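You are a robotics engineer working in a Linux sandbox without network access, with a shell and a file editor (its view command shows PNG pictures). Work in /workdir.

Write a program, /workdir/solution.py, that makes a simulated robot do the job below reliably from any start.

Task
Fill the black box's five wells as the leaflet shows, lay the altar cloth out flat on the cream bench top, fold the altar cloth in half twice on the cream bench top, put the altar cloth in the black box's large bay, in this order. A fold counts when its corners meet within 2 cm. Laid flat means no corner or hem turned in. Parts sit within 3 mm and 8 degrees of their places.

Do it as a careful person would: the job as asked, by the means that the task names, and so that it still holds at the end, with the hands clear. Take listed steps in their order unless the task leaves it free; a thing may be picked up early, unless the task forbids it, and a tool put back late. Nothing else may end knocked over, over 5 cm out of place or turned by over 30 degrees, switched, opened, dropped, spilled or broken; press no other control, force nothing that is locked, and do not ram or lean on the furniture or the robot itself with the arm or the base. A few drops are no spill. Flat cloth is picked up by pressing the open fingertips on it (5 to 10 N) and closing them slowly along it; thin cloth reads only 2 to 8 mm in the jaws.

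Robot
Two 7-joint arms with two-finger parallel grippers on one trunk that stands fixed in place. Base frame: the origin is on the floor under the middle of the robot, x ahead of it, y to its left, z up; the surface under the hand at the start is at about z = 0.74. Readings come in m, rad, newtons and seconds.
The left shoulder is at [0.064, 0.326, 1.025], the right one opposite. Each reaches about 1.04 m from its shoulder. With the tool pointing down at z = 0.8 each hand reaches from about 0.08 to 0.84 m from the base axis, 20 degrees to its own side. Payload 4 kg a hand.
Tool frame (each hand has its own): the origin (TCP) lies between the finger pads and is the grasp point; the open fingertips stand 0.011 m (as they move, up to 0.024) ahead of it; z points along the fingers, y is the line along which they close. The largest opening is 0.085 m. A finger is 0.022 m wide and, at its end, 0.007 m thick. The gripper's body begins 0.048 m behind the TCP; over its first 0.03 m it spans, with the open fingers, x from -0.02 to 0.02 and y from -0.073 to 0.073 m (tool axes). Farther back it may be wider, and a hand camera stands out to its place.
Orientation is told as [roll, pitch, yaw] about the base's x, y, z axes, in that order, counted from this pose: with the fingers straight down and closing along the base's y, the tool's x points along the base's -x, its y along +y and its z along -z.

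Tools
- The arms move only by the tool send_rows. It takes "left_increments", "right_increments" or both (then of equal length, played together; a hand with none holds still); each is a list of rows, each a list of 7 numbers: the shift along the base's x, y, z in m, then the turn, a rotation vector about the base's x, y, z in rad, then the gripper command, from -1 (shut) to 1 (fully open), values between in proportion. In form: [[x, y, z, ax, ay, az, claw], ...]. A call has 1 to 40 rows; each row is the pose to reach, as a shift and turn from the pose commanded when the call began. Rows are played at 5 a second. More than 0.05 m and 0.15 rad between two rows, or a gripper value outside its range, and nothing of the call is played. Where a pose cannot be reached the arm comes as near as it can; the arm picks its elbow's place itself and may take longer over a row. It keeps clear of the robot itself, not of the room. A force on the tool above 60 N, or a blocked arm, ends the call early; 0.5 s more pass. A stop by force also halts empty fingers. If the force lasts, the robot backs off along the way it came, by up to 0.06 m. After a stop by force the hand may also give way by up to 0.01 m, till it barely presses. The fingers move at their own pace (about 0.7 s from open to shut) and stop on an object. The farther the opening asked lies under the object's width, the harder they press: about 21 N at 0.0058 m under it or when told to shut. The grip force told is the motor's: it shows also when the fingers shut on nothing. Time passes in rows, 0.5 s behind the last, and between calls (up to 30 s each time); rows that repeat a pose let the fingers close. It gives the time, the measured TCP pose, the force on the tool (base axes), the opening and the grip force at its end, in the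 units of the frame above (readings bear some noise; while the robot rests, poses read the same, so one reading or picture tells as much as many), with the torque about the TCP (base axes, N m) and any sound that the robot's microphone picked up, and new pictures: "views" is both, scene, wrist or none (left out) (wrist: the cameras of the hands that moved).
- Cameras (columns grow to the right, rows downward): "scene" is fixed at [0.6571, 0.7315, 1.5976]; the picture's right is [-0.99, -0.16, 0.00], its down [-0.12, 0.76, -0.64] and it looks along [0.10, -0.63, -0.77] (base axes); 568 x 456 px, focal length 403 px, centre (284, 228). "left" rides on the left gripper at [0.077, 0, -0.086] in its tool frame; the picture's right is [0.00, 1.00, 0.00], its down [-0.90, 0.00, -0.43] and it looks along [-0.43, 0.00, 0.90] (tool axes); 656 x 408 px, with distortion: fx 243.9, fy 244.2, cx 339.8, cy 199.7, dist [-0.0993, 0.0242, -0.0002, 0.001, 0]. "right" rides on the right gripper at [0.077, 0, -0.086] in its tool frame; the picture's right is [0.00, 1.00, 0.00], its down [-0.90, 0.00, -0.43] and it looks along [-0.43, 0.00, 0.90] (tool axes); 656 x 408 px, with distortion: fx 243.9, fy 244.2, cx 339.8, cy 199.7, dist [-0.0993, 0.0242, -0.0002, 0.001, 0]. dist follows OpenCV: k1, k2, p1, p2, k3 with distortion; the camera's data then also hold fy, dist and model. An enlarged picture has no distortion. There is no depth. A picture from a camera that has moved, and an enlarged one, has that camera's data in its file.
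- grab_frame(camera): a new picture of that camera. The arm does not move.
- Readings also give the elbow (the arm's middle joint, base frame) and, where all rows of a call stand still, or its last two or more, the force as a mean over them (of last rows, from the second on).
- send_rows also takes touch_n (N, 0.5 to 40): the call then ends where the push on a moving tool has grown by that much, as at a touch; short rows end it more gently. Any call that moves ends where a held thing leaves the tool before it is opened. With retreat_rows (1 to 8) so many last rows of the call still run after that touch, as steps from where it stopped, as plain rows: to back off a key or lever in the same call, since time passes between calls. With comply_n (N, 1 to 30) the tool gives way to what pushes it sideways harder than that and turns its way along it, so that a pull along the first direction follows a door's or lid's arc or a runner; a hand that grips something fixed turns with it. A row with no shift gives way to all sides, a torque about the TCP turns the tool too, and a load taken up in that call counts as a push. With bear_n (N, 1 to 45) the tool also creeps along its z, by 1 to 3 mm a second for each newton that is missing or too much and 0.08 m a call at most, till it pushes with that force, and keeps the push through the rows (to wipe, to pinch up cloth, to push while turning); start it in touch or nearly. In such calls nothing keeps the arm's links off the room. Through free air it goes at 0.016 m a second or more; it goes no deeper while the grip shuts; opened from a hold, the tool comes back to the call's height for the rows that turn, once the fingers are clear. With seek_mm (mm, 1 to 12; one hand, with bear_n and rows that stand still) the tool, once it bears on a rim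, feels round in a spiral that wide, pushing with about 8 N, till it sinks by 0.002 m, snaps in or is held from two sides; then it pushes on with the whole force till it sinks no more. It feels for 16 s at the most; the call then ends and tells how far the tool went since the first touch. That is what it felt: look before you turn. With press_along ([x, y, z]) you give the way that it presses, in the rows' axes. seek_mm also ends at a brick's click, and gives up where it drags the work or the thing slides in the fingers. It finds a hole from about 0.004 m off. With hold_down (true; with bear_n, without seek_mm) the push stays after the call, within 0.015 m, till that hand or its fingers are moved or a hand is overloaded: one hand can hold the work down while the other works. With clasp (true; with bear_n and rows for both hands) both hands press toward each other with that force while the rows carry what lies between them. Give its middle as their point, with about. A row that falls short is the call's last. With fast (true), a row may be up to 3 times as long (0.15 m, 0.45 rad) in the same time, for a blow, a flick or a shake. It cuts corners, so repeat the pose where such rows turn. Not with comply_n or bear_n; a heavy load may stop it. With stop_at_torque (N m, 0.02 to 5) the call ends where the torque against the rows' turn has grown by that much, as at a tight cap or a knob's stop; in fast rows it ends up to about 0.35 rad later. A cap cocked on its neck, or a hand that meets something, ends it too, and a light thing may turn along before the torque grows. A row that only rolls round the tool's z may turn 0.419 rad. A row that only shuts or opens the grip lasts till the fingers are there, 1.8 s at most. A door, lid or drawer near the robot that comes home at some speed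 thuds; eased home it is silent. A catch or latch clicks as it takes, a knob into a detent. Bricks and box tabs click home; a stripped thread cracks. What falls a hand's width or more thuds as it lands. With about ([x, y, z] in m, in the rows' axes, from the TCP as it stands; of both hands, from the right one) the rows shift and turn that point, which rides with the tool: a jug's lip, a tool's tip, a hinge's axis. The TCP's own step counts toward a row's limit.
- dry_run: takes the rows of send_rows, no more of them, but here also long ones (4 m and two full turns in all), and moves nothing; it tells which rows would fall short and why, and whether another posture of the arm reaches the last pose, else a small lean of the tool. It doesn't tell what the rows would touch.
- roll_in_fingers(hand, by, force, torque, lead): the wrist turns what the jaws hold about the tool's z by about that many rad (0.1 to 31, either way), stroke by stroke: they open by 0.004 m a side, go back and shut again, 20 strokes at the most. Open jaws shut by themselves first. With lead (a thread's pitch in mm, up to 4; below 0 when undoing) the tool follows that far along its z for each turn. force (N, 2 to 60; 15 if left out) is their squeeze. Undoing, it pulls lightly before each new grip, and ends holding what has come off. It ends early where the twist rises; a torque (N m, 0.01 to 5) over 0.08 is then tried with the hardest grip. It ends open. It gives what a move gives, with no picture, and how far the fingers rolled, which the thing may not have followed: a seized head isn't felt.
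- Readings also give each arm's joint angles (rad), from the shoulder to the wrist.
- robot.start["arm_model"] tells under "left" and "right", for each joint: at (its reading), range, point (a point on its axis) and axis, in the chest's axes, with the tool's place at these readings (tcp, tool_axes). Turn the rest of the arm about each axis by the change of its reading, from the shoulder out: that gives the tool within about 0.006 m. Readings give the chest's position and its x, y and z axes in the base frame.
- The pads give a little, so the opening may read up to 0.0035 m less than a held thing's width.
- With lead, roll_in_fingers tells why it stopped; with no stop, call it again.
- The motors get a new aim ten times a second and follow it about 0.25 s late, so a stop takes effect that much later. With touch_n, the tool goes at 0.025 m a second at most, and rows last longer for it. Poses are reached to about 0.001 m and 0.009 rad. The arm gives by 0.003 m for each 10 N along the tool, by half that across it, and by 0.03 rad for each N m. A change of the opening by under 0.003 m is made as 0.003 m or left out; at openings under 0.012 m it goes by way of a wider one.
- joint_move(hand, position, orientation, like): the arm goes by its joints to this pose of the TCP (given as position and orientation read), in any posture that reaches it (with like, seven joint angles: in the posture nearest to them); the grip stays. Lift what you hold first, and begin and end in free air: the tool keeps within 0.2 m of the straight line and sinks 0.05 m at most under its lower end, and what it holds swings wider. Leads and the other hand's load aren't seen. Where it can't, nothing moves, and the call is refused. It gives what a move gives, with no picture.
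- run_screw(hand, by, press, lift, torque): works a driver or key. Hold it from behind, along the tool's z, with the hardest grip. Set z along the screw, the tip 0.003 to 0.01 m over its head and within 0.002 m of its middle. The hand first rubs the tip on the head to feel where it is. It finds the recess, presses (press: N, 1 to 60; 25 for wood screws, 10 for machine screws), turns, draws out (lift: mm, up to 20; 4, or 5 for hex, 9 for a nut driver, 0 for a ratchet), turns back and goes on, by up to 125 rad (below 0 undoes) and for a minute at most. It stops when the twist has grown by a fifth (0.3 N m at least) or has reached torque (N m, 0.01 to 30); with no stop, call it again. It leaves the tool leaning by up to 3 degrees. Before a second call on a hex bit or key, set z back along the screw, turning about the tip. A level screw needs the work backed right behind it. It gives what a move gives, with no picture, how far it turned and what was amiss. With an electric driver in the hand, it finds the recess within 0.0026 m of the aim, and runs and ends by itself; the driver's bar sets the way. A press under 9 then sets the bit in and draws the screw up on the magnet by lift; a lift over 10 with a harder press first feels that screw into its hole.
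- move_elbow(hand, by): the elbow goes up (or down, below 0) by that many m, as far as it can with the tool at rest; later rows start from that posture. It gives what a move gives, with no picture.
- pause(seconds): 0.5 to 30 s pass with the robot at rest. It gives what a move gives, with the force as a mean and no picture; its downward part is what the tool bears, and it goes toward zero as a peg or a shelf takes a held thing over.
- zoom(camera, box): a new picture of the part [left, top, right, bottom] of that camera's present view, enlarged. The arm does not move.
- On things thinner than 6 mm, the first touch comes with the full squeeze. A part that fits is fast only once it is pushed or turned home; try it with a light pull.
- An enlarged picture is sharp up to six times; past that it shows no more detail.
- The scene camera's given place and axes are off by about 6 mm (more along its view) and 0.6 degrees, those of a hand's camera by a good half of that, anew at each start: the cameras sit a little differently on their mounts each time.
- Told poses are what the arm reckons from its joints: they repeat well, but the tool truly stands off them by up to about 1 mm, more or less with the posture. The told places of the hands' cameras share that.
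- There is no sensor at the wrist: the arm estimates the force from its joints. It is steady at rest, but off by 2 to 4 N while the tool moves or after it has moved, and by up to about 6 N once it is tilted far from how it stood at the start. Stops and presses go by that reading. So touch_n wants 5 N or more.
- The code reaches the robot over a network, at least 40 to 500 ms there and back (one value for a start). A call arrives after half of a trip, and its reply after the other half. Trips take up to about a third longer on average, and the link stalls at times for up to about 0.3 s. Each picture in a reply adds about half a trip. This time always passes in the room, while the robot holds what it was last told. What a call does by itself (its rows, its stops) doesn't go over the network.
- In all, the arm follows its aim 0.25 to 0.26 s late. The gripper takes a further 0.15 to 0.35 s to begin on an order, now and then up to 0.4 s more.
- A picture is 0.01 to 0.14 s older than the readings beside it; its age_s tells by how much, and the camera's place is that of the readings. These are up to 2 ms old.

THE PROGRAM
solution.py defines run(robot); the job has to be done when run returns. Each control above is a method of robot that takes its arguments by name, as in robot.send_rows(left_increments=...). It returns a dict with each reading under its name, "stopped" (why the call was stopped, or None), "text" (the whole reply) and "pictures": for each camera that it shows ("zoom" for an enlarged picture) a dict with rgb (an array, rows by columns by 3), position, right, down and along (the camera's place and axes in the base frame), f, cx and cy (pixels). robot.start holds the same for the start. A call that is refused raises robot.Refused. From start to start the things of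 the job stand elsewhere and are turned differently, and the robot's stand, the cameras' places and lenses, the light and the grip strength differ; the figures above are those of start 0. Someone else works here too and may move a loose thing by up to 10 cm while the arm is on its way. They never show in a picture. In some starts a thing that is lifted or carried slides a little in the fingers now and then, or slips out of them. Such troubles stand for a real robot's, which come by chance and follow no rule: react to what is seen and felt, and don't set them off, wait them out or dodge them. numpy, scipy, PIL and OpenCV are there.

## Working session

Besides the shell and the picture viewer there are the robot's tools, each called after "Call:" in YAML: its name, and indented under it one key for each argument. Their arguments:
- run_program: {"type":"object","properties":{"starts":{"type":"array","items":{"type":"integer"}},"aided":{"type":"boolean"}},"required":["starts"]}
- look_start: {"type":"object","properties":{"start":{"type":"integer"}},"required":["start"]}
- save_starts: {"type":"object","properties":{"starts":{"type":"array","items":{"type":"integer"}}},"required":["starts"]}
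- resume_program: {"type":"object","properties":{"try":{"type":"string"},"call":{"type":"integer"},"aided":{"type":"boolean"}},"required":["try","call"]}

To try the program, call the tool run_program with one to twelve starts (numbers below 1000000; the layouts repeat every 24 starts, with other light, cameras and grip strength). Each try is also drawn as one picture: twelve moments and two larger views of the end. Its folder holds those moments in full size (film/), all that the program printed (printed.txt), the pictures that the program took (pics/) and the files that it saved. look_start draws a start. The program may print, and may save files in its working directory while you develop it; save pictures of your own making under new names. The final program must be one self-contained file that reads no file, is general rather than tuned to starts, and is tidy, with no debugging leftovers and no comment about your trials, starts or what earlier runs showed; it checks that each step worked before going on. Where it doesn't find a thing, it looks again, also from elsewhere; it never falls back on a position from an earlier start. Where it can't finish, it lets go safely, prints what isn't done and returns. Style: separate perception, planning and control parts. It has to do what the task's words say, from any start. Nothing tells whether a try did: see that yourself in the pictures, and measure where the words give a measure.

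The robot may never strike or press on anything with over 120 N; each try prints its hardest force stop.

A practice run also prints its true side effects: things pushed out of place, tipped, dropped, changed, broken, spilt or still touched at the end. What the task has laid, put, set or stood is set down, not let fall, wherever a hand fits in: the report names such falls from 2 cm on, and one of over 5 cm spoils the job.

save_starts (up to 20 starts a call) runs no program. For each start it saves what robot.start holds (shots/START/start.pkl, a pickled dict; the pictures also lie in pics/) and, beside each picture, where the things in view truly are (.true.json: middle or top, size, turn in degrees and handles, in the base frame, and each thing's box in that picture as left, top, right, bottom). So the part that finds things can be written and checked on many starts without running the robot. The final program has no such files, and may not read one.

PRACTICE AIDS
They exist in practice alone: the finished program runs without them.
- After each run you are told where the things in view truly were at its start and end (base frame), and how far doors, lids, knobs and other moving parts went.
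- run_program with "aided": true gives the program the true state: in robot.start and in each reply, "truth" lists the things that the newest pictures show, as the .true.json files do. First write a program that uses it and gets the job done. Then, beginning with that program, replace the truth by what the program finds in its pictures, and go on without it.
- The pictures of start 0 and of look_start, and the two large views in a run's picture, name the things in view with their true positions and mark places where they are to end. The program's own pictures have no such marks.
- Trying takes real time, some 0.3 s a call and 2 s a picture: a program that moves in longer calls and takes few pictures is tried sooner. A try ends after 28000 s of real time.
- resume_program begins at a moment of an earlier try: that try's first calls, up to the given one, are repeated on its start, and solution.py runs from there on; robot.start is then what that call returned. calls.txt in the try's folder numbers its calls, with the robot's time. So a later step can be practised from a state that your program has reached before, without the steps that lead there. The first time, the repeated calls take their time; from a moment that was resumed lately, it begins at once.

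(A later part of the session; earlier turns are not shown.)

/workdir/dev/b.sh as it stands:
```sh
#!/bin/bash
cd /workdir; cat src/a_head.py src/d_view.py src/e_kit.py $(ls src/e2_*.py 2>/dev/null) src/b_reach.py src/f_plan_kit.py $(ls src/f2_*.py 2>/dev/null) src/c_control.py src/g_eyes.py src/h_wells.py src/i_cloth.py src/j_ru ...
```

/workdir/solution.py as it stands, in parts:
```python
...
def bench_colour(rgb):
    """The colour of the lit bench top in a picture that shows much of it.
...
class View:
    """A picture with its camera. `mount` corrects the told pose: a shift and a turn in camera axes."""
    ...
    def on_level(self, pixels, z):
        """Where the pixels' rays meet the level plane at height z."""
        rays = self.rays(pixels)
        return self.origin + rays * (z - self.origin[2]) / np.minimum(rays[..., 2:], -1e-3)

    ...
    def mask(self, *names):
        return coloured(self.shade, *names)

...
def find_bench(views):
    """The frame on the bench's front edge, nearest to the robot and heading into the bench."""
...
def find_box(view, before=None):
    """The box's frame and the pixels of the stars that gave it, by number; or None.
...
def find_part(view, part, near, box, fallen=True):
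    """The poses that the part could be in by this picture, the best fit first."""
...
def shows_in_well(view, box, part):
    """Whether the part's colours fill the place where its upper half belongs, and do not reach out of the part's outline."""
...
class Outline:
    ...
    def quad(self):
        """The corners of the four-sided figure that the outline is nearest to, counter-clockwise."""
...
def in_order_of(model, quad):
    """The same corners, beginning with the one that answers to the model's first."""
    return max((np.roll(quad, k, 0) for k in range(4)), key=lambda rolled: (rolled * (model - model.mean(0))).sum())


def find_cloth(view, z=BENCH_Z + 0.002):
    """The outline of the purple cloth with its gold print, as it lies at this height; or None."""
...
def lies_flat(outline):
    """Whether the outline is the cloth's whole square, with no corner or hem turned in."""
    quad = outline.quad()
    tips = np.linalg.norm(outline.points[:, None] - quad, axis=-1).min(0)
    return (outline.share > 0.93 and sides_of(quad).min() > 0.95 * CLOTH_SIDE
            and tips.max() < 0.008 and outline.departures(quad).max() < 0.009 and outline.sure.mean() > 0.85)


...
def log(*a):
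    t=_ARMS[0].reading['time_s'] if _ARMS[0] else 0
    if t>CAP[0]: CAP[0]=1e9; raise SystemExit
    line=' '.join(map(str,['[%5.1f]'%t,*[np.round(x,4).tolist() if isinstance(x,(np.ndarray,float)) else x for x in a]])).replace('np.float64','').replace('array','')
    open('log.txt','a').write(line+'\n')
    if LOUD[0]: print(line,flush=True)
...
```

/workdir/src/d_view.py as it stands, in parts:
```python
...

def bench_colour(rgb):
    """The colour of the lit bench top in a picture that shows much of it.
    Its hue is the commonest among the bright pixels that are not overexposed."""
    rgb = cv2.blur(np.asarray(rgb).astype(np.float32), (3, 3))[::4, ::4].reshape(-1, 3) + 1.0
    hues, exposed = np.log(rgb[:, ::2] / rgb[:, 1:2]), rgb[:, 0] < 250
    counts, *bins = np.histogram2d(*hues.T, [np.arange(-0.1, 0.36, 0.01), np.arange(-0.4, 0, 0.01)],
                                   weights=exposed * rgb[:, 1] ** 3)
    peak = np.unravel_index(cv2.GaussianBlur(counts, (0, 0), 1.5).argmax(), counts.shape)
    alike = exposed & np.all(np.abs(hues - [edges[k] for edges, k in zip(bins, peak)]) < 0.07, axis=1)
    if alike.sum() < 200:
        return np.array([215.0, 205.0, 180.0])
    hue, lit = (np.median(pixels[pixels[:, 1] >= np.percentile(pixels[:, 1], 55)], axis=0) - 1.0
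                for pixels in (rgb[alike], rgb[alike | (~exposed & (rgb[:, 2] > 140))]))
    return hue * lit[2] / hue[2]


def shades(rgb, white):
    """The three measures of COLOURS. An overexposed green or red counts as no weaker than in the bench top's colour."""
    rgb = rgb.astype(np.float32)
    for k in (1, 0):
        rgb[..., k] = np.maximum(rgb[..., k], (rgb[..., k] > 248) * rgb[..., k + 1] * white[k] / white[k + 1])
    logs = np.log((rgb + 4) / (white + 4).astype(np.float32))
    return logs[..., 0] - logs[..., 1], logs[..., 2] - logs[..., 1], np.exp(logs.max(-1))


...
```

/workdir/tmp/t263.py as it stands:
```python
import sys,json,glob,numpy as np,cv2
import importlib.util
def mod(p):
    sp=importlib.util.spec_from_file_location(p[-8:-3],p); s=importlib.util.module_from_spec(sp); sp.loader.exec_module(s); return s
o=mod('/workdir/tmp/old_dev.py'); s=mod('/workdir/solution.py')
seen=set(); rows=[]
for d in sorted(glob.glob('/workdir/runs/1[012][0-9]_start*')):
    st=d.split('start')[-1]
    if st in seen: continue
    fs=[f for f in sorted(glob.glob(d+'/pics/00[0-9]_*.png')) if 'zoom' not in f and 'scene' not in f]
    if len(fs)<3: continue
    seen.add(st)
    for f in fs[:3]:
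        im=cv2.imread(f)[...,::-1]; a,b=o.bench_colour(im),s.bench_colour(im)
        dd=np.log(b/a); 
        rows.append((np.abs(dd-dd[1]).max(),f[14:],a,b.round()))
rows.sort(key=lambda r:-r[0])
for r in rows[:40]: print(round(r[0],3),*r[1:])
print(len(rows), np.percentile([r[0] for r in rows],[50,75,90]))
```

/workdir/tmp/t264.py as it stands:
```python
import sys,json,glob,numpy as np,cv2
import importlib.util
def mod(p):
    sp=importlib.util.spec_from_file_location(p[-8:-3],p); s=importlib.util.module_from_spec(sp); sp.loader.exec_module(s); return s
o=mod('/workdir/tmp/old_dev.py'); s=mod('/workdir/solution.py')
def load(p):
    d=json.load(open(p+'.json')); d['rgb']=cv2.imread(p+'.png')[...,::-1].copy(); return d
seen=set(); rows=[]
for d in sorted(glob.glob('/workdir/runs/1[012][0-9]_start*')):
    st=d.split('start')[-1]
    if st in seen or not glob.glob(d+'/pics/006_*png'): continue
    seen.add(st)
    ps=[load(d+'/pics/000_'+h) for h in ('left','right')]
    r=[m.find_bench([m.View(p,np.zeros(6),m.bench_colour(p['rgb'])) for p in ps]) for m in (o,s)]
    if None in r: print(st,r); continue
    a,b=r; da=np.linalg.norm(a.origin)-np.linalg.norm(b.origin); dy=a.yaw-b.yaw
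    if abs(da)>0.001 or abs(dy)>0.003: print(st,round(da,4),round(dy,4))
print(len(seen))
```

```bash
cd /workdir; diff -r tmp/src_122 src | grep -v "^---" | cut -c1-200; cat > tmp/t265.py <<'E'
import sys,json,glob,re,numpy as np,cv2
import importlib.util
def mod(p):
    sp=importlib.util.spec_from_file_location(p[-8:-3],p); s=importlib.util.module_from_spec(sp); sp.loader.exec_module(s); s.log=lambda *a:None; return s
o=mod('/workdir/tmp/old_dev.py'); s=mod('/workdir/solution.py')
def load(p):
    d=json.load(open(p[:-4]+'.json')); d['rgb']=cv2.imread(p)[...,::-1].copy(); return d
for d in sys.argv[1:]:
    fs=[f for f in sorted(glob.glob('/workdir/runs/'+d+'/pics/*.png')) if 'scene' not in f and '/000_' not in f]
    first=load(fs[0]); print('==',d)
    boxes=[m.find_box(m.View(first,np.zeros(6),m.bench_colour(first['rgb']))) for m in (o,s)]
    print('box',[b and (b[0].origin.round(4).tolist(),round(b[0].yaw,3),len(b[1])) for b in boxes])
    n=0
    for a,f in zip(fs,fs[1:]):
        if 'zoom' not in f: continue
        p=load(f); prev=load(a); res=[]
        v=s.View(p,np.zeros(6),s.bench_colour(first['rgb']))
        if v.mask('purple').mean()>0.05:
            for m in (o,s):
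                ol=m.find_cloth(m.View(p,np.zeros(6),m.bench_colour(prev['rgb'])))
                res.append(ol and (round(ol.share,3),round(ol.sure.mean(),2),bool(m.lies_flat(ol)),ol.quad()))
            print(f[-12:-9],res[0] and res[0][:3],res[1] and res[1][:3],res[0] and res[1] and np.abs(s.in_order_of(res[1][3],res[0][3])-res[1][3]).max().round(4))
        else:
            for m in (o,s):
                v=m.View(p,np.zeros(6),m.bench_colour(first['rgb'])); near=v.on_level(v.centre,0.8)
                best=min(((q.misfit,pt.name,q.foot) for pt in m.PARTS for q in m.find_part(v,pt,near,boxes[1][0],fallen=False)[:1]),key=lambda r:r[0],default=None)
                res.append(best and (round(best[0],5),best[1][:4],best[2][:2].round(4).tolist()))
            print(f[-12:-9],*res)
E
python3 tmp/t265.py 101_start35 122_start220 122_start222 122_start225 100_start21
```

```text
diff -r tmp/src_122/d_view.py src/d_view.py
24,28c24,32
<     """The colour of the lit bench top in a picture that shows much of it."""
<     rgb = np.asarray(rgb)[::4, ::4].reshape(-1, 3).astype(float)
<     red, green, blue = rgb.T
<     pale = rgb[(blue > 0.6 * red) & (blue < 0.99 * red) & (green > 0.8 * red) & (green > 90)]
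<     if len(pale) < 200:
>     """The colour of the lit bench top in a picture that shows much of it.
>     Its hue is the commonest among the bright pixels that are not overexposed."""
>     rgb = cv2.blur(np.asarray(rgb).astype(np.float32), (3, 3))[::4, ::4].reshape(-1, 3) + 1.0
>     hues, exposed = np.log(rgb[:, ::2] / rgb[:, 1:2]), rgb[:, 0] < 250
>     counts, *bins = np.histogram2d(*hues.T, [np.arange(-0.1, 0.36, 0.01), np.arange(-0.4, 0, 0.01)],
>                                    weights=exposed * rgb[:, 1] ** 3)
>     peak = np.unravel_index(cv2.GaussianBlur(counts, (0, 0), 1.5).argmax(), counts.shape)
>     alike = exposed & np.all(np.abs(hues - [edges[k] for edges, k in zip(bins, peak)]) < 0.07, axis=1)
>     if alike.sum() < 200:
30c34,36
<     return np.median(pale[pale[:, 1] >= np.percentile(pale[:, 1], 55)], axis=0)
>     hue, lit = (np.median(pixels[pixels[:, 1] >= np.percentile(pixels[:, 1], 55)], axis=0) - 1.0
>                 for pixels in (rgb[alike], rgb[alike | (~exposed & (rgb[:, 2] > 140))]))
>     return hue * lit[2] / hue[2]
diff -r tmp/src_122/f2_plan_cloth.py src/f2_plan_cloth.py
60,61c60,61
< TWO_LAYERS = Lay(0.005, 0.04, ((-0.52, 0.6, 0.35, 0.7), (0.03, 0.92, 0.15, 0.35), (0.6, 0.575, -0.05, 0.05)),
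<                  ((0.002, 0.014, -0.05, -0.05), (0.022, 0.022, -0.05, 0.2), (0.032, 0.064, 0.05, 0.35)))
> TWO_LAYERS = Lay(0.002, 0.04, ((-0.52, 0.6, 0.35, 0.7), (0.03, 0.92, 0.15, 0.35), (0.6, 0.575, -0.05, 0.05)),
>                  ((0.005, 0.014, -0.05, -0.05), (0.025, 0.022, -0.05, 0.2), (0.035, 0.064, 0.05, 0.35)))
diff -r tmp/src_122/h_wells.py src/h_wells.py
288,290c288,294
<     def check(self, view):
<         """Note which parts the picture shows in their wells."""
<         self.seated = {part for part in PARTS if shows_in_well(view, self.box, part)}
>     def check(self, first):
>         """Note which parts stand in their wells, by this picture and, while one does not show, by others from elsewhere."""
>         self.seated = set()
>         for view in itertools.chain([first], self.lookouts()):
>             self.seated |= {part for part in PARTS if shows_in_well(view, self.box, part)}
>             if len(self.seated) == len(PARTS):
>                 break
== 101_start35
box [([0.7609, -0.2933, 0.745], np.float64(-1.456), 7), ([0.7609, -0.2933, 0.745], np.float64(-1.456), 7)]
015 (0.0023, 'moon', [0.5186, -0.2908]) (7e-05, 'voti', [0.5457, -0.337])
021 (0.00295, 'moon', [0.5168, -0.2919]) (7e-05, 'voti', [0.5457, -0.3368])
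036 (0.00022, 'moon', [0.5629, -0.1404]) (0.0002, 'moon', [0.5629, -0.1404])
052 None (6e-05, 'rose', [0.6767, -0.6011])
083 (0.00019, 'jade', [0.5962, -0.4234]) (0.00018, 'jade', [0.5961, -0.4235])
092 (0.00027, 'ince', [0.5415, -0.4709]) (0.00032, 'ince', [0.5415, -0.4709])
095 None (0.00023, 'ince', [0.5426, -0.4664])
097 (0.00019, 'ince', [0.5419, -0.4689]) (0.0002, 'ince', [0.5419, -0.469])
109 (0.01039, 'jade', [0.5771, -0.3583]) (0.01065, 'jade', [0.5763, -0.3589])
111 (0.00455, 'rose', [0.5453, -0.4592]) (0.00525, 'ince', [0.5427, -0.4604])
113 (0.00421, 'rose', [0.5456, -0.4431]) (0.00781, 'moon', [0.625, -0.3133])
125 (9e-05, 'jade', [0.5755, -0.3659]) (0.00012, 'jade', [0.5755, -0.3659])
140 (0.00012, 'ince', [0.5414, -0.4684]) (0.00011, 'ince', [0.5414, -0.4684])
149 (0.00011, 'ince', [0.6409, -0.4436]) (0.0001, 'ince', [0.6409, -0.4436])
170 (0.323, np.float64(1.0), False) (0.323, np.float64(1.0), False) 0.005
179 (0.689, np.float64(1.0), False) (0.69, np.float64(1.0), False) 0.0002
188 (0.985, np.float64(1.0), True) (0.985, np.float64(1.0), True) 0.0002
196 (0.963, np.float64(1.0), False) (0.964, np.float64(1.0), False) 0.0001
209 (0.513, np.float64(1.0), False) (0.513, np.float64(1.0), False) 0.0
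218 (0.498, np.float64(1.0), False) (0.499, np.float64(1.0), False) 0.0002
230 (0.274, np.float64(1.0), False) (0.274, np.float64(1.0), False) 0.0005
241 (0.27, np.float64(1.0), False) (0.27, np.float64(1.0), False) 0.0001
253 (0.282, np.float64(0.0), False) (0.281, np.float64(0.0), False) 0.0004
== 122_start220
box [([0.7626, -0.2942, 0.745], np.float64(-1.616), 7), ([0.7626, -0.2942, 0.745], np.float64(-1.616), 7)]
015 (5e-05, 'voti', [0.5857, -0.3085]) (5e-05, 'voti', [0.5857, -0.3085])
031 (0.00015, 'moon', [0.5969, -0.1825]) (0.00015, 'moon', [0.5969, -0.1825])
047 (5e-05, 'rose', [0.6785, -0.5253]) (5e-05, 'rose', [0.6785, -0.5253])
062 (6e-05, 'jade', [0.5951, -0.2536]) (7e-05, 'jade', [0.5951, -0.2537])
096 (6e-05, 'ince', [0.5959, -0.409]) (6e-05, 'ince', [0.5959, -0.409])
118 (0.339, np.float64(1.0), False) (0.339, np.float64(1.0), False) 0.1045
128 (0.66, np.float64(1.0), False) (0.66, np.float64(1.0), False) 0.0006
137 (0.952, np.float64(0.98), False) (0.952, np.float64(0.98), False) 0.0003
146 (0.97, np.float64(1.0), True) (0.97, np.float64(1.0), True) 0.0001
155 (0.984, np.float64(1.0), True) (0.984, np.float64(1.0), True) 0.0002
164 (0.961, np.float64(1.0), False) (0.961, np.float64(1.0), False) 0.0002
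180 (0.512, np.float64(1.0), False) (0.512, np.float64(1.0), False) 0.0001
193 (0.488, np.float64(1.0), False) (0.488, np.float64(1.0), False) 0.0003
209 (0.265, np.float64(1.0), False) (0.265, np.float64(1.0), False) 0.0002
225 (0.266, np.float64(1.0), False) (0.266, np.float64(1.0), False) 0.0
237 (0.271, np.float64(0.0), False) (0.271, np.float64(0.0), False) 0.0001
== 122_start222
box [([0.7078, -0.2566, 0.745], np.float64(-1.544), 7), ([0.7078, -0.2566, 0.745], np.float64(-1.544), 7)]
015 (8e-05, 'voti', [0.5579, -0.3725]) (7e-05, 'voti', [0.5579, -0.3725])
032 (0.00024, 'moon', [0.5467, -0.2351]) (0.00025, 'moon', [0.5467, -0.2351])
048 (6e-05, 'rose', [0.6438, -0.4822]) (6e-05, 'rose', [0.6438, -0.4822])
065 (0.00023, 'jade', [0.5619, -0.3123]) (0.00022, 'jade', [0.5619, -0.3123])
100 (9e-05, 'ince', [0.5605, -0.4536]) (8e-05, 'ince', [0.5605, -0.4536])
122 (0.316, np.float64(1.0), False) (0.316, np.float64(1.0), False) 0.1817
132 (0.655, np.float64(1.0), False) (0.655, np.float64(1.0), False) 0.0
141 (0.88, np.float64(1.0), False) (0.88, np.float64(1.0), False) 0.0
150 (0.914, np.float64(1.0), False) (0.913, np.float64(1.0), False) 0.0
159 (0.958, np.float64(1.0), False) (0.958, np.float64(1.0), False) 0.0
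168 (0.956, np.float64(1.0), True) (0.956, np.float64(1.0), False) 0.0002
177 (0.959, np.float64(1.0), True) (0.959, np.float64(1.0), True) 0.0002
186 (0.937, np.float64(1.0), False) (0.937, np.float64(1.0), False) 0.0004
201 (0.5, np.float64(1.0), False) (0.5, np.float64(1.0), False) 0.0
210 (0.474, np.float64(1.0), False) (0.474, np.float64(1.0), False) 0.0001
226 (0.26, np.float64(1.0), False) (0.26, np.float64(1.0), False) 0.0
237 (0.259, np.float64(1.0), False) (0.259, np.float64(1.0), False) 0.0001
249 (0.266, np.float64(0.0), False) (0.266, np.float64(0.0), False) 0.0
== 122_start225
box [([0.7051, -0.3405, 0.745], np.float64(-1.558), 7), ([0.7051, -0.3405, 0.745], np.float64(-1.558), 7)]
014 (9e-05, 'voti', [0.5449, -0.3611]) (8e-05, 'voti', [0.5448, -0.3611])
031 (0.00012, 'moon', [0.5736, -0.1703]) (0.00012, 'moon', [0.5736, -0.1703])
047 (4e-05, 'rose', [0.6746, -0.5806]) (4e-05, 'rose', [0.6746, -0.5806])
080 (6e-05, 'jade', [0.538, -0.3144]) (6e-05, 'jade', [0.538, -0.3145])
096 (5e-05, 'ince', [0.547, -0.4794]) (5e-05, 'ince', [0.547, -0.4795])
118 (0.32, np.float64(1.0), False) (0.32, np.float64(1.0), False) 0.2602
127 (0.653, np.float64(1.0), False) (0.652, np.float64(1.0), False) 0.0007
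137 (0.973, np.float64(0.99), True) (0.973, np.float64(0.99), True) 0.0001
146 (0.983, np.float64(1.0), True) (0.983, np.float64(1.0), True) 0.0001
155 (0.954, np.float64(1.0), False) (0.954, np.float64(1.0), False) 0.0004
170 (0.507, np.float64(1.0), False) (0.507, np.float64(1.0), False) 0.0
179 (0.484, np.float64(1.0), False) (0.484, np.float64(1.0), False) 0.0
196 (0.265, np.float64(1.0), False) (0.265, np.float64(1.0), False) 0.0005
207 (0.272, np.float64(1.0), False) (0.272, np.float64(1.0), False) 0.0002
220 (0.277, np.float64(0.0), False) (0.277, np.float64(0.0), False) 0.0
== 100_start21
box [([0.7694, -0.2583, 0.745], np.float64(-1.609), 7), ([0.7694, -0.2583, 0.745], np.float64(-1.609), 7)]
014 (6e-05, 'voti', [0.6109, -0.3467]) (5e-05, 'voti', [0.6108, -0.3466])
031 (0.00584, 'moon', [0.7347, -0.4301]) (0.00582, 'moon', [0.7347, -0.4301])
037 (0.00011, 'moon', [0.5781, -0.1608]) (0.00011, 'moon', [0.5781, -0.1608])
053 (4e-05, 'rose', [0.7163, -0.5345]) (4e-05, 'rose', [0.7163, -0.5345])
069 (5e-05, 'jade', [0.5857, -0.2615]) (7e-05, 'jade', [0.5856, -0.2615])
085 (5e-05, 'ince', [0.6194, -0.4248]) (5e-05, 'ince', [0.6194, -0.4248])
108 (0.335, np.float64(1.0), False) (0.335, np.float64(1.0), False) 0.1489
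118 (0.679, np.float64(1.0), False) (0.679, np.float64(1.0), False) 0.001
127 (0.966, np.float64(0.98), False) (0.965, np.float64(0.98), False) 0.0
136 (0.98, np.float64(1.0), True) (0.98, np.float64(1.0), True) 0.0002
145 (0.95, np.float64(1.0), False) (0.95, np.float64(1.0), False) 0.0005
159 (0.503, np.float64(1.0), False) (0.503, np.float64(1.0), False) 0.0001
168 (0.495, np.float64(1.0), False) (0.495, np.float64(1.0), False) 0.0004
180 (0.255, np.float64(1.0), False) (0.255, np.float64(1.0), False) 0.0
191 (0.259, np.float64(1.0), False) (0.259, np.float64(1.0), False) 0.0
204 (0.278, np.float64(0.0), False) (0.277, np.float64(0.0), False) 0.0001
```

```bash
cd /workdir; sed -i 's/np.arange(-0.1, 0.36, 0.01), np.arange(-0.4, 0, 0.01)/np.arange(-0.15, 0.36, 0.01), np.arange(-0.4, 0.06, 0.01)/' src/d_view.py; dev/b.sh cap; cat > tmp/t266.py <<'E'
import sys,json,glob,re,numpy as np,cv2
import importlib.util
def mod(p):
    sp=importlib.util.spec_from_file_location(p[-8:-3],p); s=importlib.util.module_from_spec(sp); sp.loader.exec_module(s); s.log=lambda *a:None; return s
s=mod('/workdir/solution.py')
def load(p,g):
    d=json.load(open(p[:-4]+'.json')); d['rgb']=np.clip(cv2.imread(p)[...,::-1]*g,0,255).round().astype(np.uint8); return d
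for d in sys.argv[1:]:
    fs=[f for f in sorted(glob.glob('/workdir/runs/'+d+'/pics/*.png')) if 'scene' not in f and '/000_' not in f]
    w0=s.bench_colour(load(fs[0],1)['rgb']); print('==',d,w0)
    for target in (w0,(300,250,200),(300,290,250),(270,205,150),(235,250,245),(135,125,108)):
        g=np.array(target)/w0
        first=load(fs[0],g); white=s.bench_colour(first['rgb'])
        bench=s.find_bench([s.View(p,np.zeros(6),s.bench_colour(p['rgb'])) for p in [load('/workdir/runs/'+d+'/pics/000_%s.png'%h,g) for h in ('left','right')]])
        boxes=[s.find_box(s.View(load(f,g),np.zeros(6),white)) for f in fs[:3]]
        box=next(b for b in boxes if b)[0]
        out=[]; cl=[]; nb=0
        for a,f in zip(fs,fs[1:]):
            if 'zoom' not in f: continue
            p=load(f,g); prev=load(a,g)
            v=s.View(p,np.zeros(6),white)
            if v.mask('purple').mean()>0.05:
                ol=s.find_cloth(s.View(p,np.zeros(6),s.bench_colour(prev['rgb'])))
                cl.append('%.2f/%.1f%s'%(ol.share,ol.sure.mean(),'F'*bool(s.lies_flat(ol))) if ol else '-')
            else:
                near=v.on_level(v.centre,0.8)
                best=min(((q.misfit,pt.name,q.foot) for pt in s.PARTS for q in s.find_part(v,pt,near,box,fallen=False)[:1]),key=lambda r:r[0],default=None)
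                out.append('%s %.2f'%(best[1][:2],best[0]*1000) if best else '-')
        v=s.View(load(fs[-1],g),np.zeros(6),white); b=[s.shows_in_well(v,box,pt) for pt in s.PARTS]
        print(np.round(target),white.round(),bench and round(np.linalg.norm(bench.origin),3),[b and len(b[1]) for b in boxes],out,np.array(b,int),'\n     ',*cl)
E
python3 tmp/t266.py 123_start257 123_start259 123_start263 123_start253
```

```text
== 123_start257 [187.88889 172.77777 151.22223]
[188. 173. 151.] [188. 173. 151.] 0.538 [7, 7, 7] ['vo 0.11', 'mo 0.16', 'ro 0.04', 'ja 0.17', 'in 0.07'] [1 1 1 1 1] 
      0.33/1.0 0.65/1.0 0.91/1.0 0.90/1.0 0.95/1.0 0.98/1.0F 0.94/1.0 0.50/1.0 0.47/1.0 0.25/1.0 0.26/1.0 0.26/0.0
[300 250 200] [307. 254. 201.] 0.541 [7, 7, 7] ['vo 0.11', 'mo 0.11', 'ro 0.04', 'ja 0.15', 'in 0.07'] [1 1 1 1 1] 
      0.33/1.0 0.65/1.0 0.91/1.0 0.89/0.5 0.95/1.0 0.98/1.0F 0.93/0.8 0.50/1.0 0.47/1.0 0.25/1.0 0.26/1.0 0.26/0.0
[300 290 250] [293. 281. 240.] 0.539 [7, 7, 7] ['vo 0.11', 'mo 0.12', 'ro 0.04', 'ja 0.19', 'in 0.07'] [1 1 1 1 1] 
      0.33/1.0 0.65/1.0 0.91/1.0 0.90/1.0 0.95/1.0 0.98/1.0F 0.93/0.9 0.50/1.0 0.47/1.0 0.25/1.0 0.26/1.0 0.26/0.0
[270 205 150] [274. 208. 151.] 0.538 [7, 7, 7] ['vo 0.11', 'mo 0.09', 'ro 0.04', 'ja 0.17', 'in 0.07'] [1 1 1 1 1] 
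      0.33/1.0 0.65/1.0 0.91/1.0 0.90/1.0 0.95/1.0 0.98/1.0F 0.94/1.0 0.50/1.0 0.47/1.0 0.25/1.0 0.26/1.0 0.26/0.0
[235 250 245] [236. 251. 246.] 0.538 [7, 7, 7] ['vo 0.11', 'mo 0.20', 'ro 0.04', 'ja 0.17', 'in 0.06'] [1 1 1 1 1] 
      0.33/1.0 0.65/1.0 0.91/1.0 0.90/1.0 0.95/1.0 0.98/1.0F 0.94/1.0 0.50/1.0 0.47/1.0 0.25/1.0 0.26/1.0 0.26/0.0
[135 125 108] [135. 125. 108.] 0.538 [7, 7, 7] ['vo 0.12', 'mo 0.12', 'ro 0.04', 'ja 0.16', 'in 0.07'] [1 1 1 1 1] 
      0.33/1.0 0.65/1.0 0.91/1.0 0.90/1.0 0.95/1.0 0.98/1.0F 0.94/1.0 0.50/1.0 0.47/1.0 0.25/1.0 0.26/1.0 0.26/0.0
== 123_start259 [197.66667 182.55556 157.     ]
[198. 183. 157.] [198. 183. 157.] 0.487 [7, 7, 7] ['vo 0.05', 'mo 0.20', 'ro 0.05', 'ja 0.07', 'in 0.08'] [1 1 1 1 1] 
      0.31/1.0 0.64/1.0 0.96/1.0F 0.97/1.0F 0.94/1.0 0.50/1.0 0.46/1.0 0.48/1.0 0.25/1.0 0.26/1.0 0.26/0.0
[300 250 200] [303. 251. 201.] 0.49 [7, 7, 7] ['vo 0.05', 'mo 0.20', 'ro 0.05', 'ja 0.07', 'in 0.08'] [1 1 1 1 1] 
      0.31/1.0 0.64/1.0 0.95/1.0F 0.97/1.0F 0.93/0.5 0.50/1.0 0.46/1.0 0.48/1.0 0.25/1.0 0.26/1.0 0.26/0.0
[300 290 250] [297. 285. 245.] 0.489 [7, 7, 7] ['vo 0.05', 'mo 0.21', 'ro 0.05', 'ja 0.07', 'in 0.08'] [1 1 1 1 1] 
      0.31/1.0 0.64/1.0 0.96/1.0F 0.97/1.0F 0.94/1.0 0.50/1.0 0.46/1.0 0.48/1.0 0.26/1.0 0.26/1.0 0.26/0.0
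[270 205 150] [274. 206. 151.] 0.487 [7, 7, 7] ['vo 0.05', 'mo 0.18', 'ro 0.05', 'ja 0.07', 'in 0.08'] [1 1 1 1 1] 
      0.31/1.0 0.64/1.0 0.95/1.0F 0.97/1.0F 0.94/1.0 0.50/1.0 0.46/1.0 0.48/1.0 0.25/1.0 0.26/1.0 0.26/0.0
[235 250 245] [237. 251. 246.] 0.487 [7, 7, 7] ['vo 0.04', 'mo 0.22', 'ro 0.05', 'ja 0.07', 'in 0.08'] [1 1 1 1 1] 
      0.31/1.0 0.64/1.0 0.95/1.0F 0.97/1.0F 0.94/1.0 0.50/1.0 0.46/1.0 0.48/1.0 0.25/1.0 0.26/1.0 0.26/0.0
[135 125 108] [135. 125. 108.] 0.487 [7, 7, 7] ['vo 0.05', 'mo 0.21', 'ro 0.05', 'ja 0.07', 'in 0.08'] [1 1 1 1 1] 
      0.31/1.0 0.64/1.0 0.96/1.0F 0.97/1.0F 0.94/1.0 0.50/1.0 0.46/1.0 0.48/1.0 0.25/1.0 0.26/1.0 0.26/0.0
== 123_start263 [224.22223 199.77777 166.11111]
[224. 200. 166.] [224. 200. 166.] 0.532 [7, 7, None] ['vo 0.48', 'mo 0.40', 'in 0.41', 'ro 0.27', 'ro 0.19', 'ro 0.21', 'ro 0.35', 'ja 0.36', 'in 0.45'] [0 0 0 0 0] 
      0.36/1.0 0.69/1.0 1.00/1.0 1.03/1.0F 1.04/1.0F 1.02/1.0 0.54/1.0 0.53/1.0 0.29/1.0 0.30/1.0 0.30/0.0
[300 250 200] [304. 251. 199.] 0.535 [7, 7, None] ['vo 0.48', 'mo 0.43', 'in 0.41', 'mo 17.96', 'ro 0.19', 'ro 0.21', 'ro 0.35', 'ja 0.39', 'in 0.45'] [0 0 0 0 0] 
      0.36/1.0 0.69/1.0 1.00/1.0 1.03/1.0F 1.04/1.0F 1.01/0.4 0.54/1.0 0.53/1.0 0.29/1.0 0.30/1.0 0.30/0.0
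[300 290 250] [298. 284. 245.] 0.533 [7, 7, None] ['vo 0.48', 'mo 0.39', 'in 0.41', 'mo 17.88', 'ro 0.19', 'ro 0.21', 'ro 0.35', 'ja 0.39', 'in 0.45'] [0 0 0 0 0] 
      0.36/1.0 0.69/1.0 1.00/1.0 1.03/1.0F 1.04/1.0F 1.02/1.0 0.54/1.0 0.53/1.0 0.29/1.0 0.30/1.0 0.30/0.0
[270 205 150] [273. 206. 150.] 0.533 [7, 7, None] ['vo 0.48', 'mo 0.43', 'in 0.41', 'ro 0.26', 'ro 0.19', 'ro 0.21', 'ro 0.35', 'ja 0.39', 'in 0.44'] [0 0 0 0 0] 
      0.36/1.0 0.69/1.0 1.00/1.0 1.03/1.0F 1.04/1.0F 1.02/1.0 0.54/1.0 0.53/1.0 0.29/1.0 0.30/1.0 0.30/0.0
[235 250 245] [236. 250. 245.] 0.532 [7, 7, None] ['vo 0.49', 'mo 0.51', 'in 0.41', 'ro 0.27', 'ro 0.19', 'ro 0.21', 'ro 0.35', 'ja 0.36', 'in 0.45'] [0 0 0 0 0] 
      0.36/1.0 0.69/1.0 1.00/1.0 1.03/1.0F 1.04/1.0F 1.02/1.0 0.54/1.0 0.53/1.0 0.29/1.0 0.30/1.0 0.30/0.0
[135 125 108] [135. 125. 108.] 0.532 [7, 7, None] ['vo 0.48', 'mo 0.41', 'in 0.41', 'ro 0.25', 'ro 0.19', 'ro 0.21', 'ro 0.34', 'ja 0.36', 'in 0.44'] [0 0 0 0 0] 
      0.36/1.0 0.69/1.0 1.00/1.0 1.03/1.0F 1.04/1.0F 1.02/1.0 0.54/1.0 0.53/1.0 0.29/1.0 0.30/1.0 0.30/0.0
== 123_start253 [211.88889 202.66667 177.22223]
[212. 203. 177.] [212. 203. 177.] 0.49 [7, 7, 7] ['vo 0.30', 'mo 0.15', 'ro 0.15', 'ja 0.16', 'in 0.14'] [1 1 1 1 1] 
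      0.31/1.0 0.66/1.0 0.94/1.0F 0.95/1.0F 0.92/1.0 0.48/1.0 0.47/1.0 0.25/1.0 0.25/1.0 0.25/0.0
[300 250 200] [304. 251. 200.] 0.493 [7, 7, 7] ['vo 0.30', 'mo 0.11', 'ro 0.15', 'ja 0.14', 'in 0.14'] [1 1 1 1 1] 
      0.31/1.0 0.66/1.0 0.94/1.0F 0.95/1.0F 0.91/0.3 0.48/1.0 0.47/1.0 0.25/1.0 0.25/1.0 0.25/0.0
[300 290 250] [301. 288. 247.] 0.49 [7, 7, 7] ['vo 0.30', 'mo 0.15', 'ro 0.15', 'ja 0.17', 'in 0.14'] [1 1 1 1 1] 
      0.31/1.0 0.66/1.0 0.94/1.0F 0.95/1.0F 0.91/0.7 0.48/1.0 0.47/1.0 0.25/1.0 0.25/1.0 0.25/0.0
[270 205 150] [274. 206. 150.] 0.49 [7, 7, 7] ['vo 0.30', 'mo 0.11', 'ro 0.15', 'ja 0.16', 'in 0.14'] [1 1 1 1 1] 
      0.31/1.0 0.66/1.0 0.94/1.0F 0.95/1.0F 0.92/1.0 0.48/1.0 0.47/1.0 0.25/1.0 0.25/1.0 0.25/0.0
[235 250 245] [236. 250. 245.] 0.49 [7, 7, 7] ['vo 0.30', 'mo 0.17', 'ro 0.15', 'ja 0.16', 'in 0.14'] [1 1 1 1 1] 
      0.31/1.0 0.66/1.0 0.94/1.0F 0.95/1.0F 0.92/1.0 0.48/1.0 0.47/1.0 0.25/1.0 0.25/1.0 0.25/0.0
[135 125 108] [135. 125. 108.] 0.49 [7, 7, 7] ['vo 0.30', 'mo 0.13', 'ro 0.16', 'ja 0.16', 'in 0.14'] [1 1 1 1 1] 
      0.31/1.0 0.66/1.0 0.94/1.0F 0.95/1.0F 0.92/1.0 0.48/1.0 0.47/1.0 0.25/1.0 0.25/1.0 0.25/0.0
```

```bash
cd /workdir; cat > tmp/t267.py <<'E'
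import sys,json,glob,re,numpy as np,cv2
import importlib.util
def mod(p):
    sp=importlib.util.spec_from_file_location(p[-8:-3],p); s=importlib.util.module_from_spec(sp); sp.loader.exec_module(s); s.log=lambda *a:None; return s
s=mod('/workdir/solution.py')
def load(p,g):
    return np.clip(cv2.imread(p)[...,::-1]*g,0,255).round().astype(np.uint8)
for target in ((280,250,210),(300,250,200),(300,290,250)):
  errs=[]
  for d in sys.argv[1:]:
    fs=[f for f in sorted(glob.glob('/workdir/runs/'+d+'/pics/*.png')) if 'scene' not in f]
    w0=s.bench_colour(load(fs[2],1)); g=np.array(target)/w0
    for a,f in list(zip(fs,fs[1:])):
        if 'zoom' in a or ('zoom' not in f and '/00' not in a): continue
        t=s.bench_colour(load(a,1))*g; im=load(a,g); w=s.bench_colour(im); e=np.log(w/t); e=np.abs(e-e[1]).max(); errs.append(e)
        if e>0.05: print(target,a[14:],t.round(),w.round(),(im[...,0]>249).mean().round(2))
  print(len(errs),np.percentile(errs,[50,90,99]))
E
python3 tmp/t267.py 123_start257 123_start259 123_start263 123_start253
```

```text
(280, 250, 210) 123_start259/pics/000_left.png [303. 266. 222.] [264. 226. 219.] 0.25
(280, 250, 210) 123_start259/pics/000_right.png [300. 268. 225.] [241. 228. 225.] 0.27
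(280, 250, 210) 123_start259/pics/107_right.png [303. 271. 229.] [412. 316. 226.] 0.37
(280, 250, 210) 123_start253/pics/000_left.png [313. 272. 227.] [275. 233. 224.] 0.27
82 [0.01213017 0.01860978 0.1626929 ]
(300, 250, 200) 123_start257/pics/000_left.png [327. 278. 225.] [457. 324. 219.] 0.33
(300, 250, 200) 123_start257/pics/000_right.png [296. 246. 197.] [236. 210. 199.] 0.2
(300, 250, 200) 123_start257/pics/128_right.png [320. 267. 213.] [429. 305. 211.] 0.36
(300, 250, 200) 123_start257/pics/155_right.png [328. 273. 218.] [439. 312. 214.] 0.31
(300, 250, 200) 123_start259/pics/000_left.png [325. 266. 211.] [287. 230. 208.] 0.29
(300, 250, 200) 123_start259/pics/000_right.png [321. 268. 214.] [257. 227. 214.] 0.31
(300, 250, 200) 123_start259/pics/107_right.png [325. 271. 219.] [268. 228. 210.] 0.41
(300, 250, 200) 123_start259/pics/134_right.png [305. 254. 203.] [417. 297. 200.] 0.31
(300, 250, 200) 123_start263/pics/000_left.png [317. 264. 224.] [433. 307. 221.] 0.26
(300, 250, 200) 123_start263/pics/000_right.png [315. 262. 210.] [428. 303. 206.] 0.23
(300, 250, 200) 123_start263/pics/189_right.png [309. 258. 206.] [421. 299. 204.] 0.29
(300, 250, 200) 123_start253/pics/000_left.png [335. 272. 216.] [290. 233. 213.] 0.31
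(300, 250, 200) 123_start253/pics/000_right.png [316. 264. 211.] [431. 306. 205.] 0.31
(300, 250, 200) 123_start253/pics/139_right.png [339. 281. 225.] [463. 327. 223.] 0.37
82 [0.01598046 0.16104247 0.17743248]
(300, 290, 250) 123_start257/pics/000_left.png [327. 323. 282.] [437. 358. 255.] 0.33
(300, 290, 250) 123_start257/pics/000_right.png [296. 286. 246.] [231. 239. 244.] 0.2
(300, 290, 250) 123_start257/pics/155_right.png [328. 316. 272.] [433. 351. 255.] 0.31
(300, 290, 250) 123_start259/pics/000_left.png [325. 309. 264.] [480. 376. 255.] 0.29
(300, 290, 250) 123_start259/pics/000_right.png [321. 311. 268.] [247. 252. 255.] 0.31
(300, 290, 250) 123_start259/pics/011_right.png [352. 343. 301.] [475. 377. 255.] 0.44
(300, 290, 250) 123_start259/pics/107_right.png [325. 315. 273.] [267. 260. 255.] 0.41
(300, 290, 250) 123_start263/pics/000_left.png [317. 306. 280.] [427. 343. 255.] 0.26
(300, 290, 250) 123_start263/pics/000_right.png [315. 304. 262.] [462. 369. 253.] 0.23
(300, 290, 250) 123_start253/pics/000_left.png [335. 315. 270.] [281. 260. 255.] 0.31
(300, 290, 250) 123_start253/pics/139_right.png [339. 326. 281.] [425. 348. 255.] 0.37
82 [0.01663168 0.15737364 0.23785258]
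```

```bash
cd /workdir; python3 - <<'E'
p='src/d_view.py'; t=open(p).read()
a=t.index('def bench_colour'); b=t.index('def shades')
t=t[:a]+'''def bench_colour(rgb):
    """The colour of the lit bench top in a picture that shows much of it.
    Its hue is the commonest among the bright pixels that are not overexposed."""
    def lit(pixels):
        return np.median(pixels[pixels[:, 1] >= np.percentile(pixels[:, 1], 55)], axis=0)

    rgb = np.maximum(cv2.blur(np.asarray(rgb).astype(np.float32), (3, 3))[::4, ::4].reshape(-1, 3), 1)
    rgb = rgb[rgb[:, 2] > 0.62 * np.percentile(rgb[:, 2], 90)]
    hues, burnt = np.log(rgb[:, ::2] / rgb[:, 1:2]), rgb[:, 0] > 249
    counts, *bins = np.histogram2d(*hues.T, [np.arange(-0.15, 0.3, 0.01), np.arange(-0.34, 0.06, 0.01)],
                                   weights=~burnt * rgb[:, 1] ** 3)
    peak = np.unravel_index(cv2.GaussianBlur(counts, (0, 0), 1.5).argmax(), counts.shape)
    alike = ~burnt & np.all(np.abs(hues - [edges[k] for edges, k in zip(bins, peak)]) < 0.07, axis=1)
    if alike.sum() < 100:
        return lit(rgb)
    hue, strength = lit(rgb[alike]), lit(rgb[alike | burnt])
    return np.maximum(hue * strength[2] / hue[2], strength)


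'''+t[b:]
open(p,'w').write(t)
E
dev/b.sh cap; python3 tmp/t267.py 123_start257 123_start259 123_start263 123_start253; python3 tmp/t263.py | sed -n '1,14p;$p'; python3 tmp/t264.py;  python3 tmp/t261.py; python3 tmp/t266.py 123_start257 123_start259 123_start253 | grep -A1 "^\[300"
```

```text
(280, 250, 210) 123_start259/pics/000_left.png [304. 268. 223.] [261. 255. 222.] 0.24
(280, 250, 210) 123_start259/pics/000_right.png [300. 268. 225.] [255. 255. 225.] 0.27
(280, 250, 210) 123_start259/pics/107_right.png [305. 273. 231.] [264. 255. 230.] 0.37
(280, 250, 210) 123_start253/pics/000_left.png [313. 272. 226.] [269. 255. 227.] 0.27
82 [0.01092416 0.01627542 0.10636929]
(300, 250, 200) 123_start257/pics/000_left.png [332. 283. 229.] [280. 255. 225.] 0.32
(300, 250, 200) 123_start257/pics/000_right.png [297. 248. 199.] [255. 249. 200.] 0.19
(300, 250, 200) 123_start259/pics/000_left.png [326. 268. 212.] [278. 255. 211.] 0.29
(300, 250, 200) 123_start259/pics/000_right.png [321. 268. 215.] [256. 255. 214.] 0.31
(300, 250, 200) 123_start259/pics/107_right.png [327. 273. 220.] [283. 255. 219.] 0.4
(300, 250, 200) 123_start253/pics/000_left.png [335. 272. 216.] [288. 255. 215.] 0.3
82 [0.01408167 0.02306755 0.15895512]
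(300, 290, 250) 123_start257/pics/000_left.png [332. 328. 286.] [256. 255. 255.] 0.32
(300, 290, 250) 123_start257/pics/000_right.png [297. 288. 248.] [255. 255. 243.] 0.19
(300, 290, 250) 123_start259/pics/000_left.png [326. 311. 266.] [269. 256. 255.] 0.29
(300, 290, 250) 123_start259/pics/000_right.png [321. 311. 268.] [255. 255. 255.] 0.31
(300, 290, 250) 123_start259/pics/107_right.png [327. 317. 275.] [263. 255. 254.] 0.4
(300, 290, 250) 123_start253/pics/000_left.png [335. 315. 269.] [272. 256. 255.] 0.3
82 [0.01542364 0.02314611 0.15083384]
0.09 100_start13/pics/000_left.png [255. 254. 212.] [297. 271. 216.]
0.074 101_start35/pics/006_right.png [255. 253. 223.] [285. 263. 228.]
0.064 116_start105/pics/000_left.png [255. 254. 219.] [272. 254. 224.]
0.057 123_start261/pics/006_right.png [255. 213. 166.] [256. 202. 155.]
0.055 122_start225/pics/006_right.png [254. 250. 228.] [277. 258. 235.]
0.052 122_start220/pics/006_right.png [255. 237. 194.] [274. 242. 197.]
0.048 122_start222/pics/006_right.png [254. 234. 192.] [268. 235. 194.]
0.048 122_start219/pics/000_right.png [168. 151. 132.] [180. 162. 135.]
0.047 116_start112/pics/000_right.png [206. 195. 179.] [216. 205. 180.]
0.047 107_start16/pics/000_right.png [226. 207. 188.] [238. 221. 192.]
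0.045 122_start224/pics/000_left.png [255. 235. 198.] [271. 239. 200.]
0.041 121_start172/pics/000_right.png [255. 230. 188.] [276. 239. 194.]
0.04 107_start40/pics/000_right.png [251. 232. 202.] [278. 254. 213.]
0.039 100_start21/pics/006_right.png [255. 242. 207.] [268. 245. 209.]
303 [0.00443269 0.00684483 0.01421313]
13 0.0011 -0.0018
105 0.0012 0.002
108 0.0003 -0.0051
221 0.0003 0.0042
224 0.0002 -0.0033
101
Frame(origin=array([ 0.76595555, -0.25509323,  0.745     ]), yaw=np.float64(-1.6092326163158808))
[265.03796 210.00008 161.44444]
('cap',) 8325 True [ 0.54773569 -0.2096616   0.74      ] 0.0038203921075972563
('cap',) 7285 True [ 0.57431715 -0.1568493   0.74      ] 0.00020934499180277964
[[0.081, 0.11, 0.144], [0.066, 0.103, 0.143], [-0.007, 0.124, 0.628], [0.006, 0.009, 0.806], [0.0, 0.017, 1.09]] [34 24 21]
[267.16385 211.6235  162.77777]
('cap',) 7532 True [ 0.57434312 -0.15690402  0.74      ] 0.000217776815719606
('cap',) 6760 True [ 0.54618173 -0.21037273  0.74      ] 0.0031239880557801265
[[0.068, 0.099, 0.151], [0.067, 0.115, 0.16], [-0.018, 0.126, 0.69], [0.01, 0.005, 0.853], [0.0, 0.016, 1.164]] [35 25 21]
[300 250 200] [306. 255. 200.] 0.54 [7, 7, 7] ['vo 0.11', 'mo 0.10', 'ro 0.04', 'ja 0.17', 'in 0.07'] [1 1 1 1 1] 
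      0.33/1.0 0.65/1.0 0.91/1.0 0.90/1.0 0.95/1.0 0.98/1.0F 0.94/1.0 0.50/1.0 0.47/1.0 0.25/1.0 0.26/1.0 0.26/0.0
[300 290 250] [293. 282. 239.] 0.54 [7, 7, 7] ['vo 0.11', 'mo 0.10', 'ro 0.04', 'ja 0.19', 'in 0.07'] [1 1 1 1 1] 
      0.33/1.0 0.65/1.0 0.91/1.0 0.90/1.0 0.95/1.0 0.98/1.0F 0.94/1.0 0.50/1.0 0.47/1.0 0.25/1.0 0.26/1.0 0.26/0.0
--
[300 250 200] [304. 252. 201.] 0.489 [7, 7, 7] ['vo 0.05', 'mo 0.19', 'ro 0.05', 'ja 0.07', 'in 0.08'] [1 1 1 1 1] 
      0.31/1.0 0.64/1.0 0.95/1.0F 0.97/1.0F 0.94/1.0 0.50/1.0 0.46/1.0 0.48/1.0 0.25/1.0 0.26/1.0 0.26/0.0
[300 290 250] [295. 284. 244.] 0.489 [7, 7, 7] ['vo 0.05', 'mo 0.20', 'ro 0.05', 'ja 0.07', 'in 0.08'] [1 1 1 1 1] 
      0.31/1.0 0.64/1.0 0.96/1.0F 0.97/1.0F 0.94/1.0 0.50/1.0 0.46/1.0 0.48/1.0 0.25/1.0 0.26/1.0 0.26/0.0
--
[300 250 200] [305. 251. 200.] 0.49 [7, 7, 7] ['vo 0.30', 'mo 0.11', 'ro 0.15', 'ja 0.14', 'in 0.14'] [1 1 1 1 1] 
      0.31/1.0 0.66/1.0 0.94/1.0F 0.95/1.0F 0.92/1.0 0.48/1.0 0.47/1.0 0.25/1.0 0.25/1.0 0.25/0.0
[300 290 250] [301. 288. 248.] 0.491 [7, 7, 7] ['vo 0.30', 'mo 0.15', 'ro 0.15', 'ja 0.17', 'in 0.14'] [1 1 1 1 1] 
      0.31/1.0 0.66/1.0 0.94/1.0F 0.95/1.0F 0.92/1.0 0.48/1.0 0.47/1.0 0.25/1.0 0.25/1.0 0.25/0.0
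```

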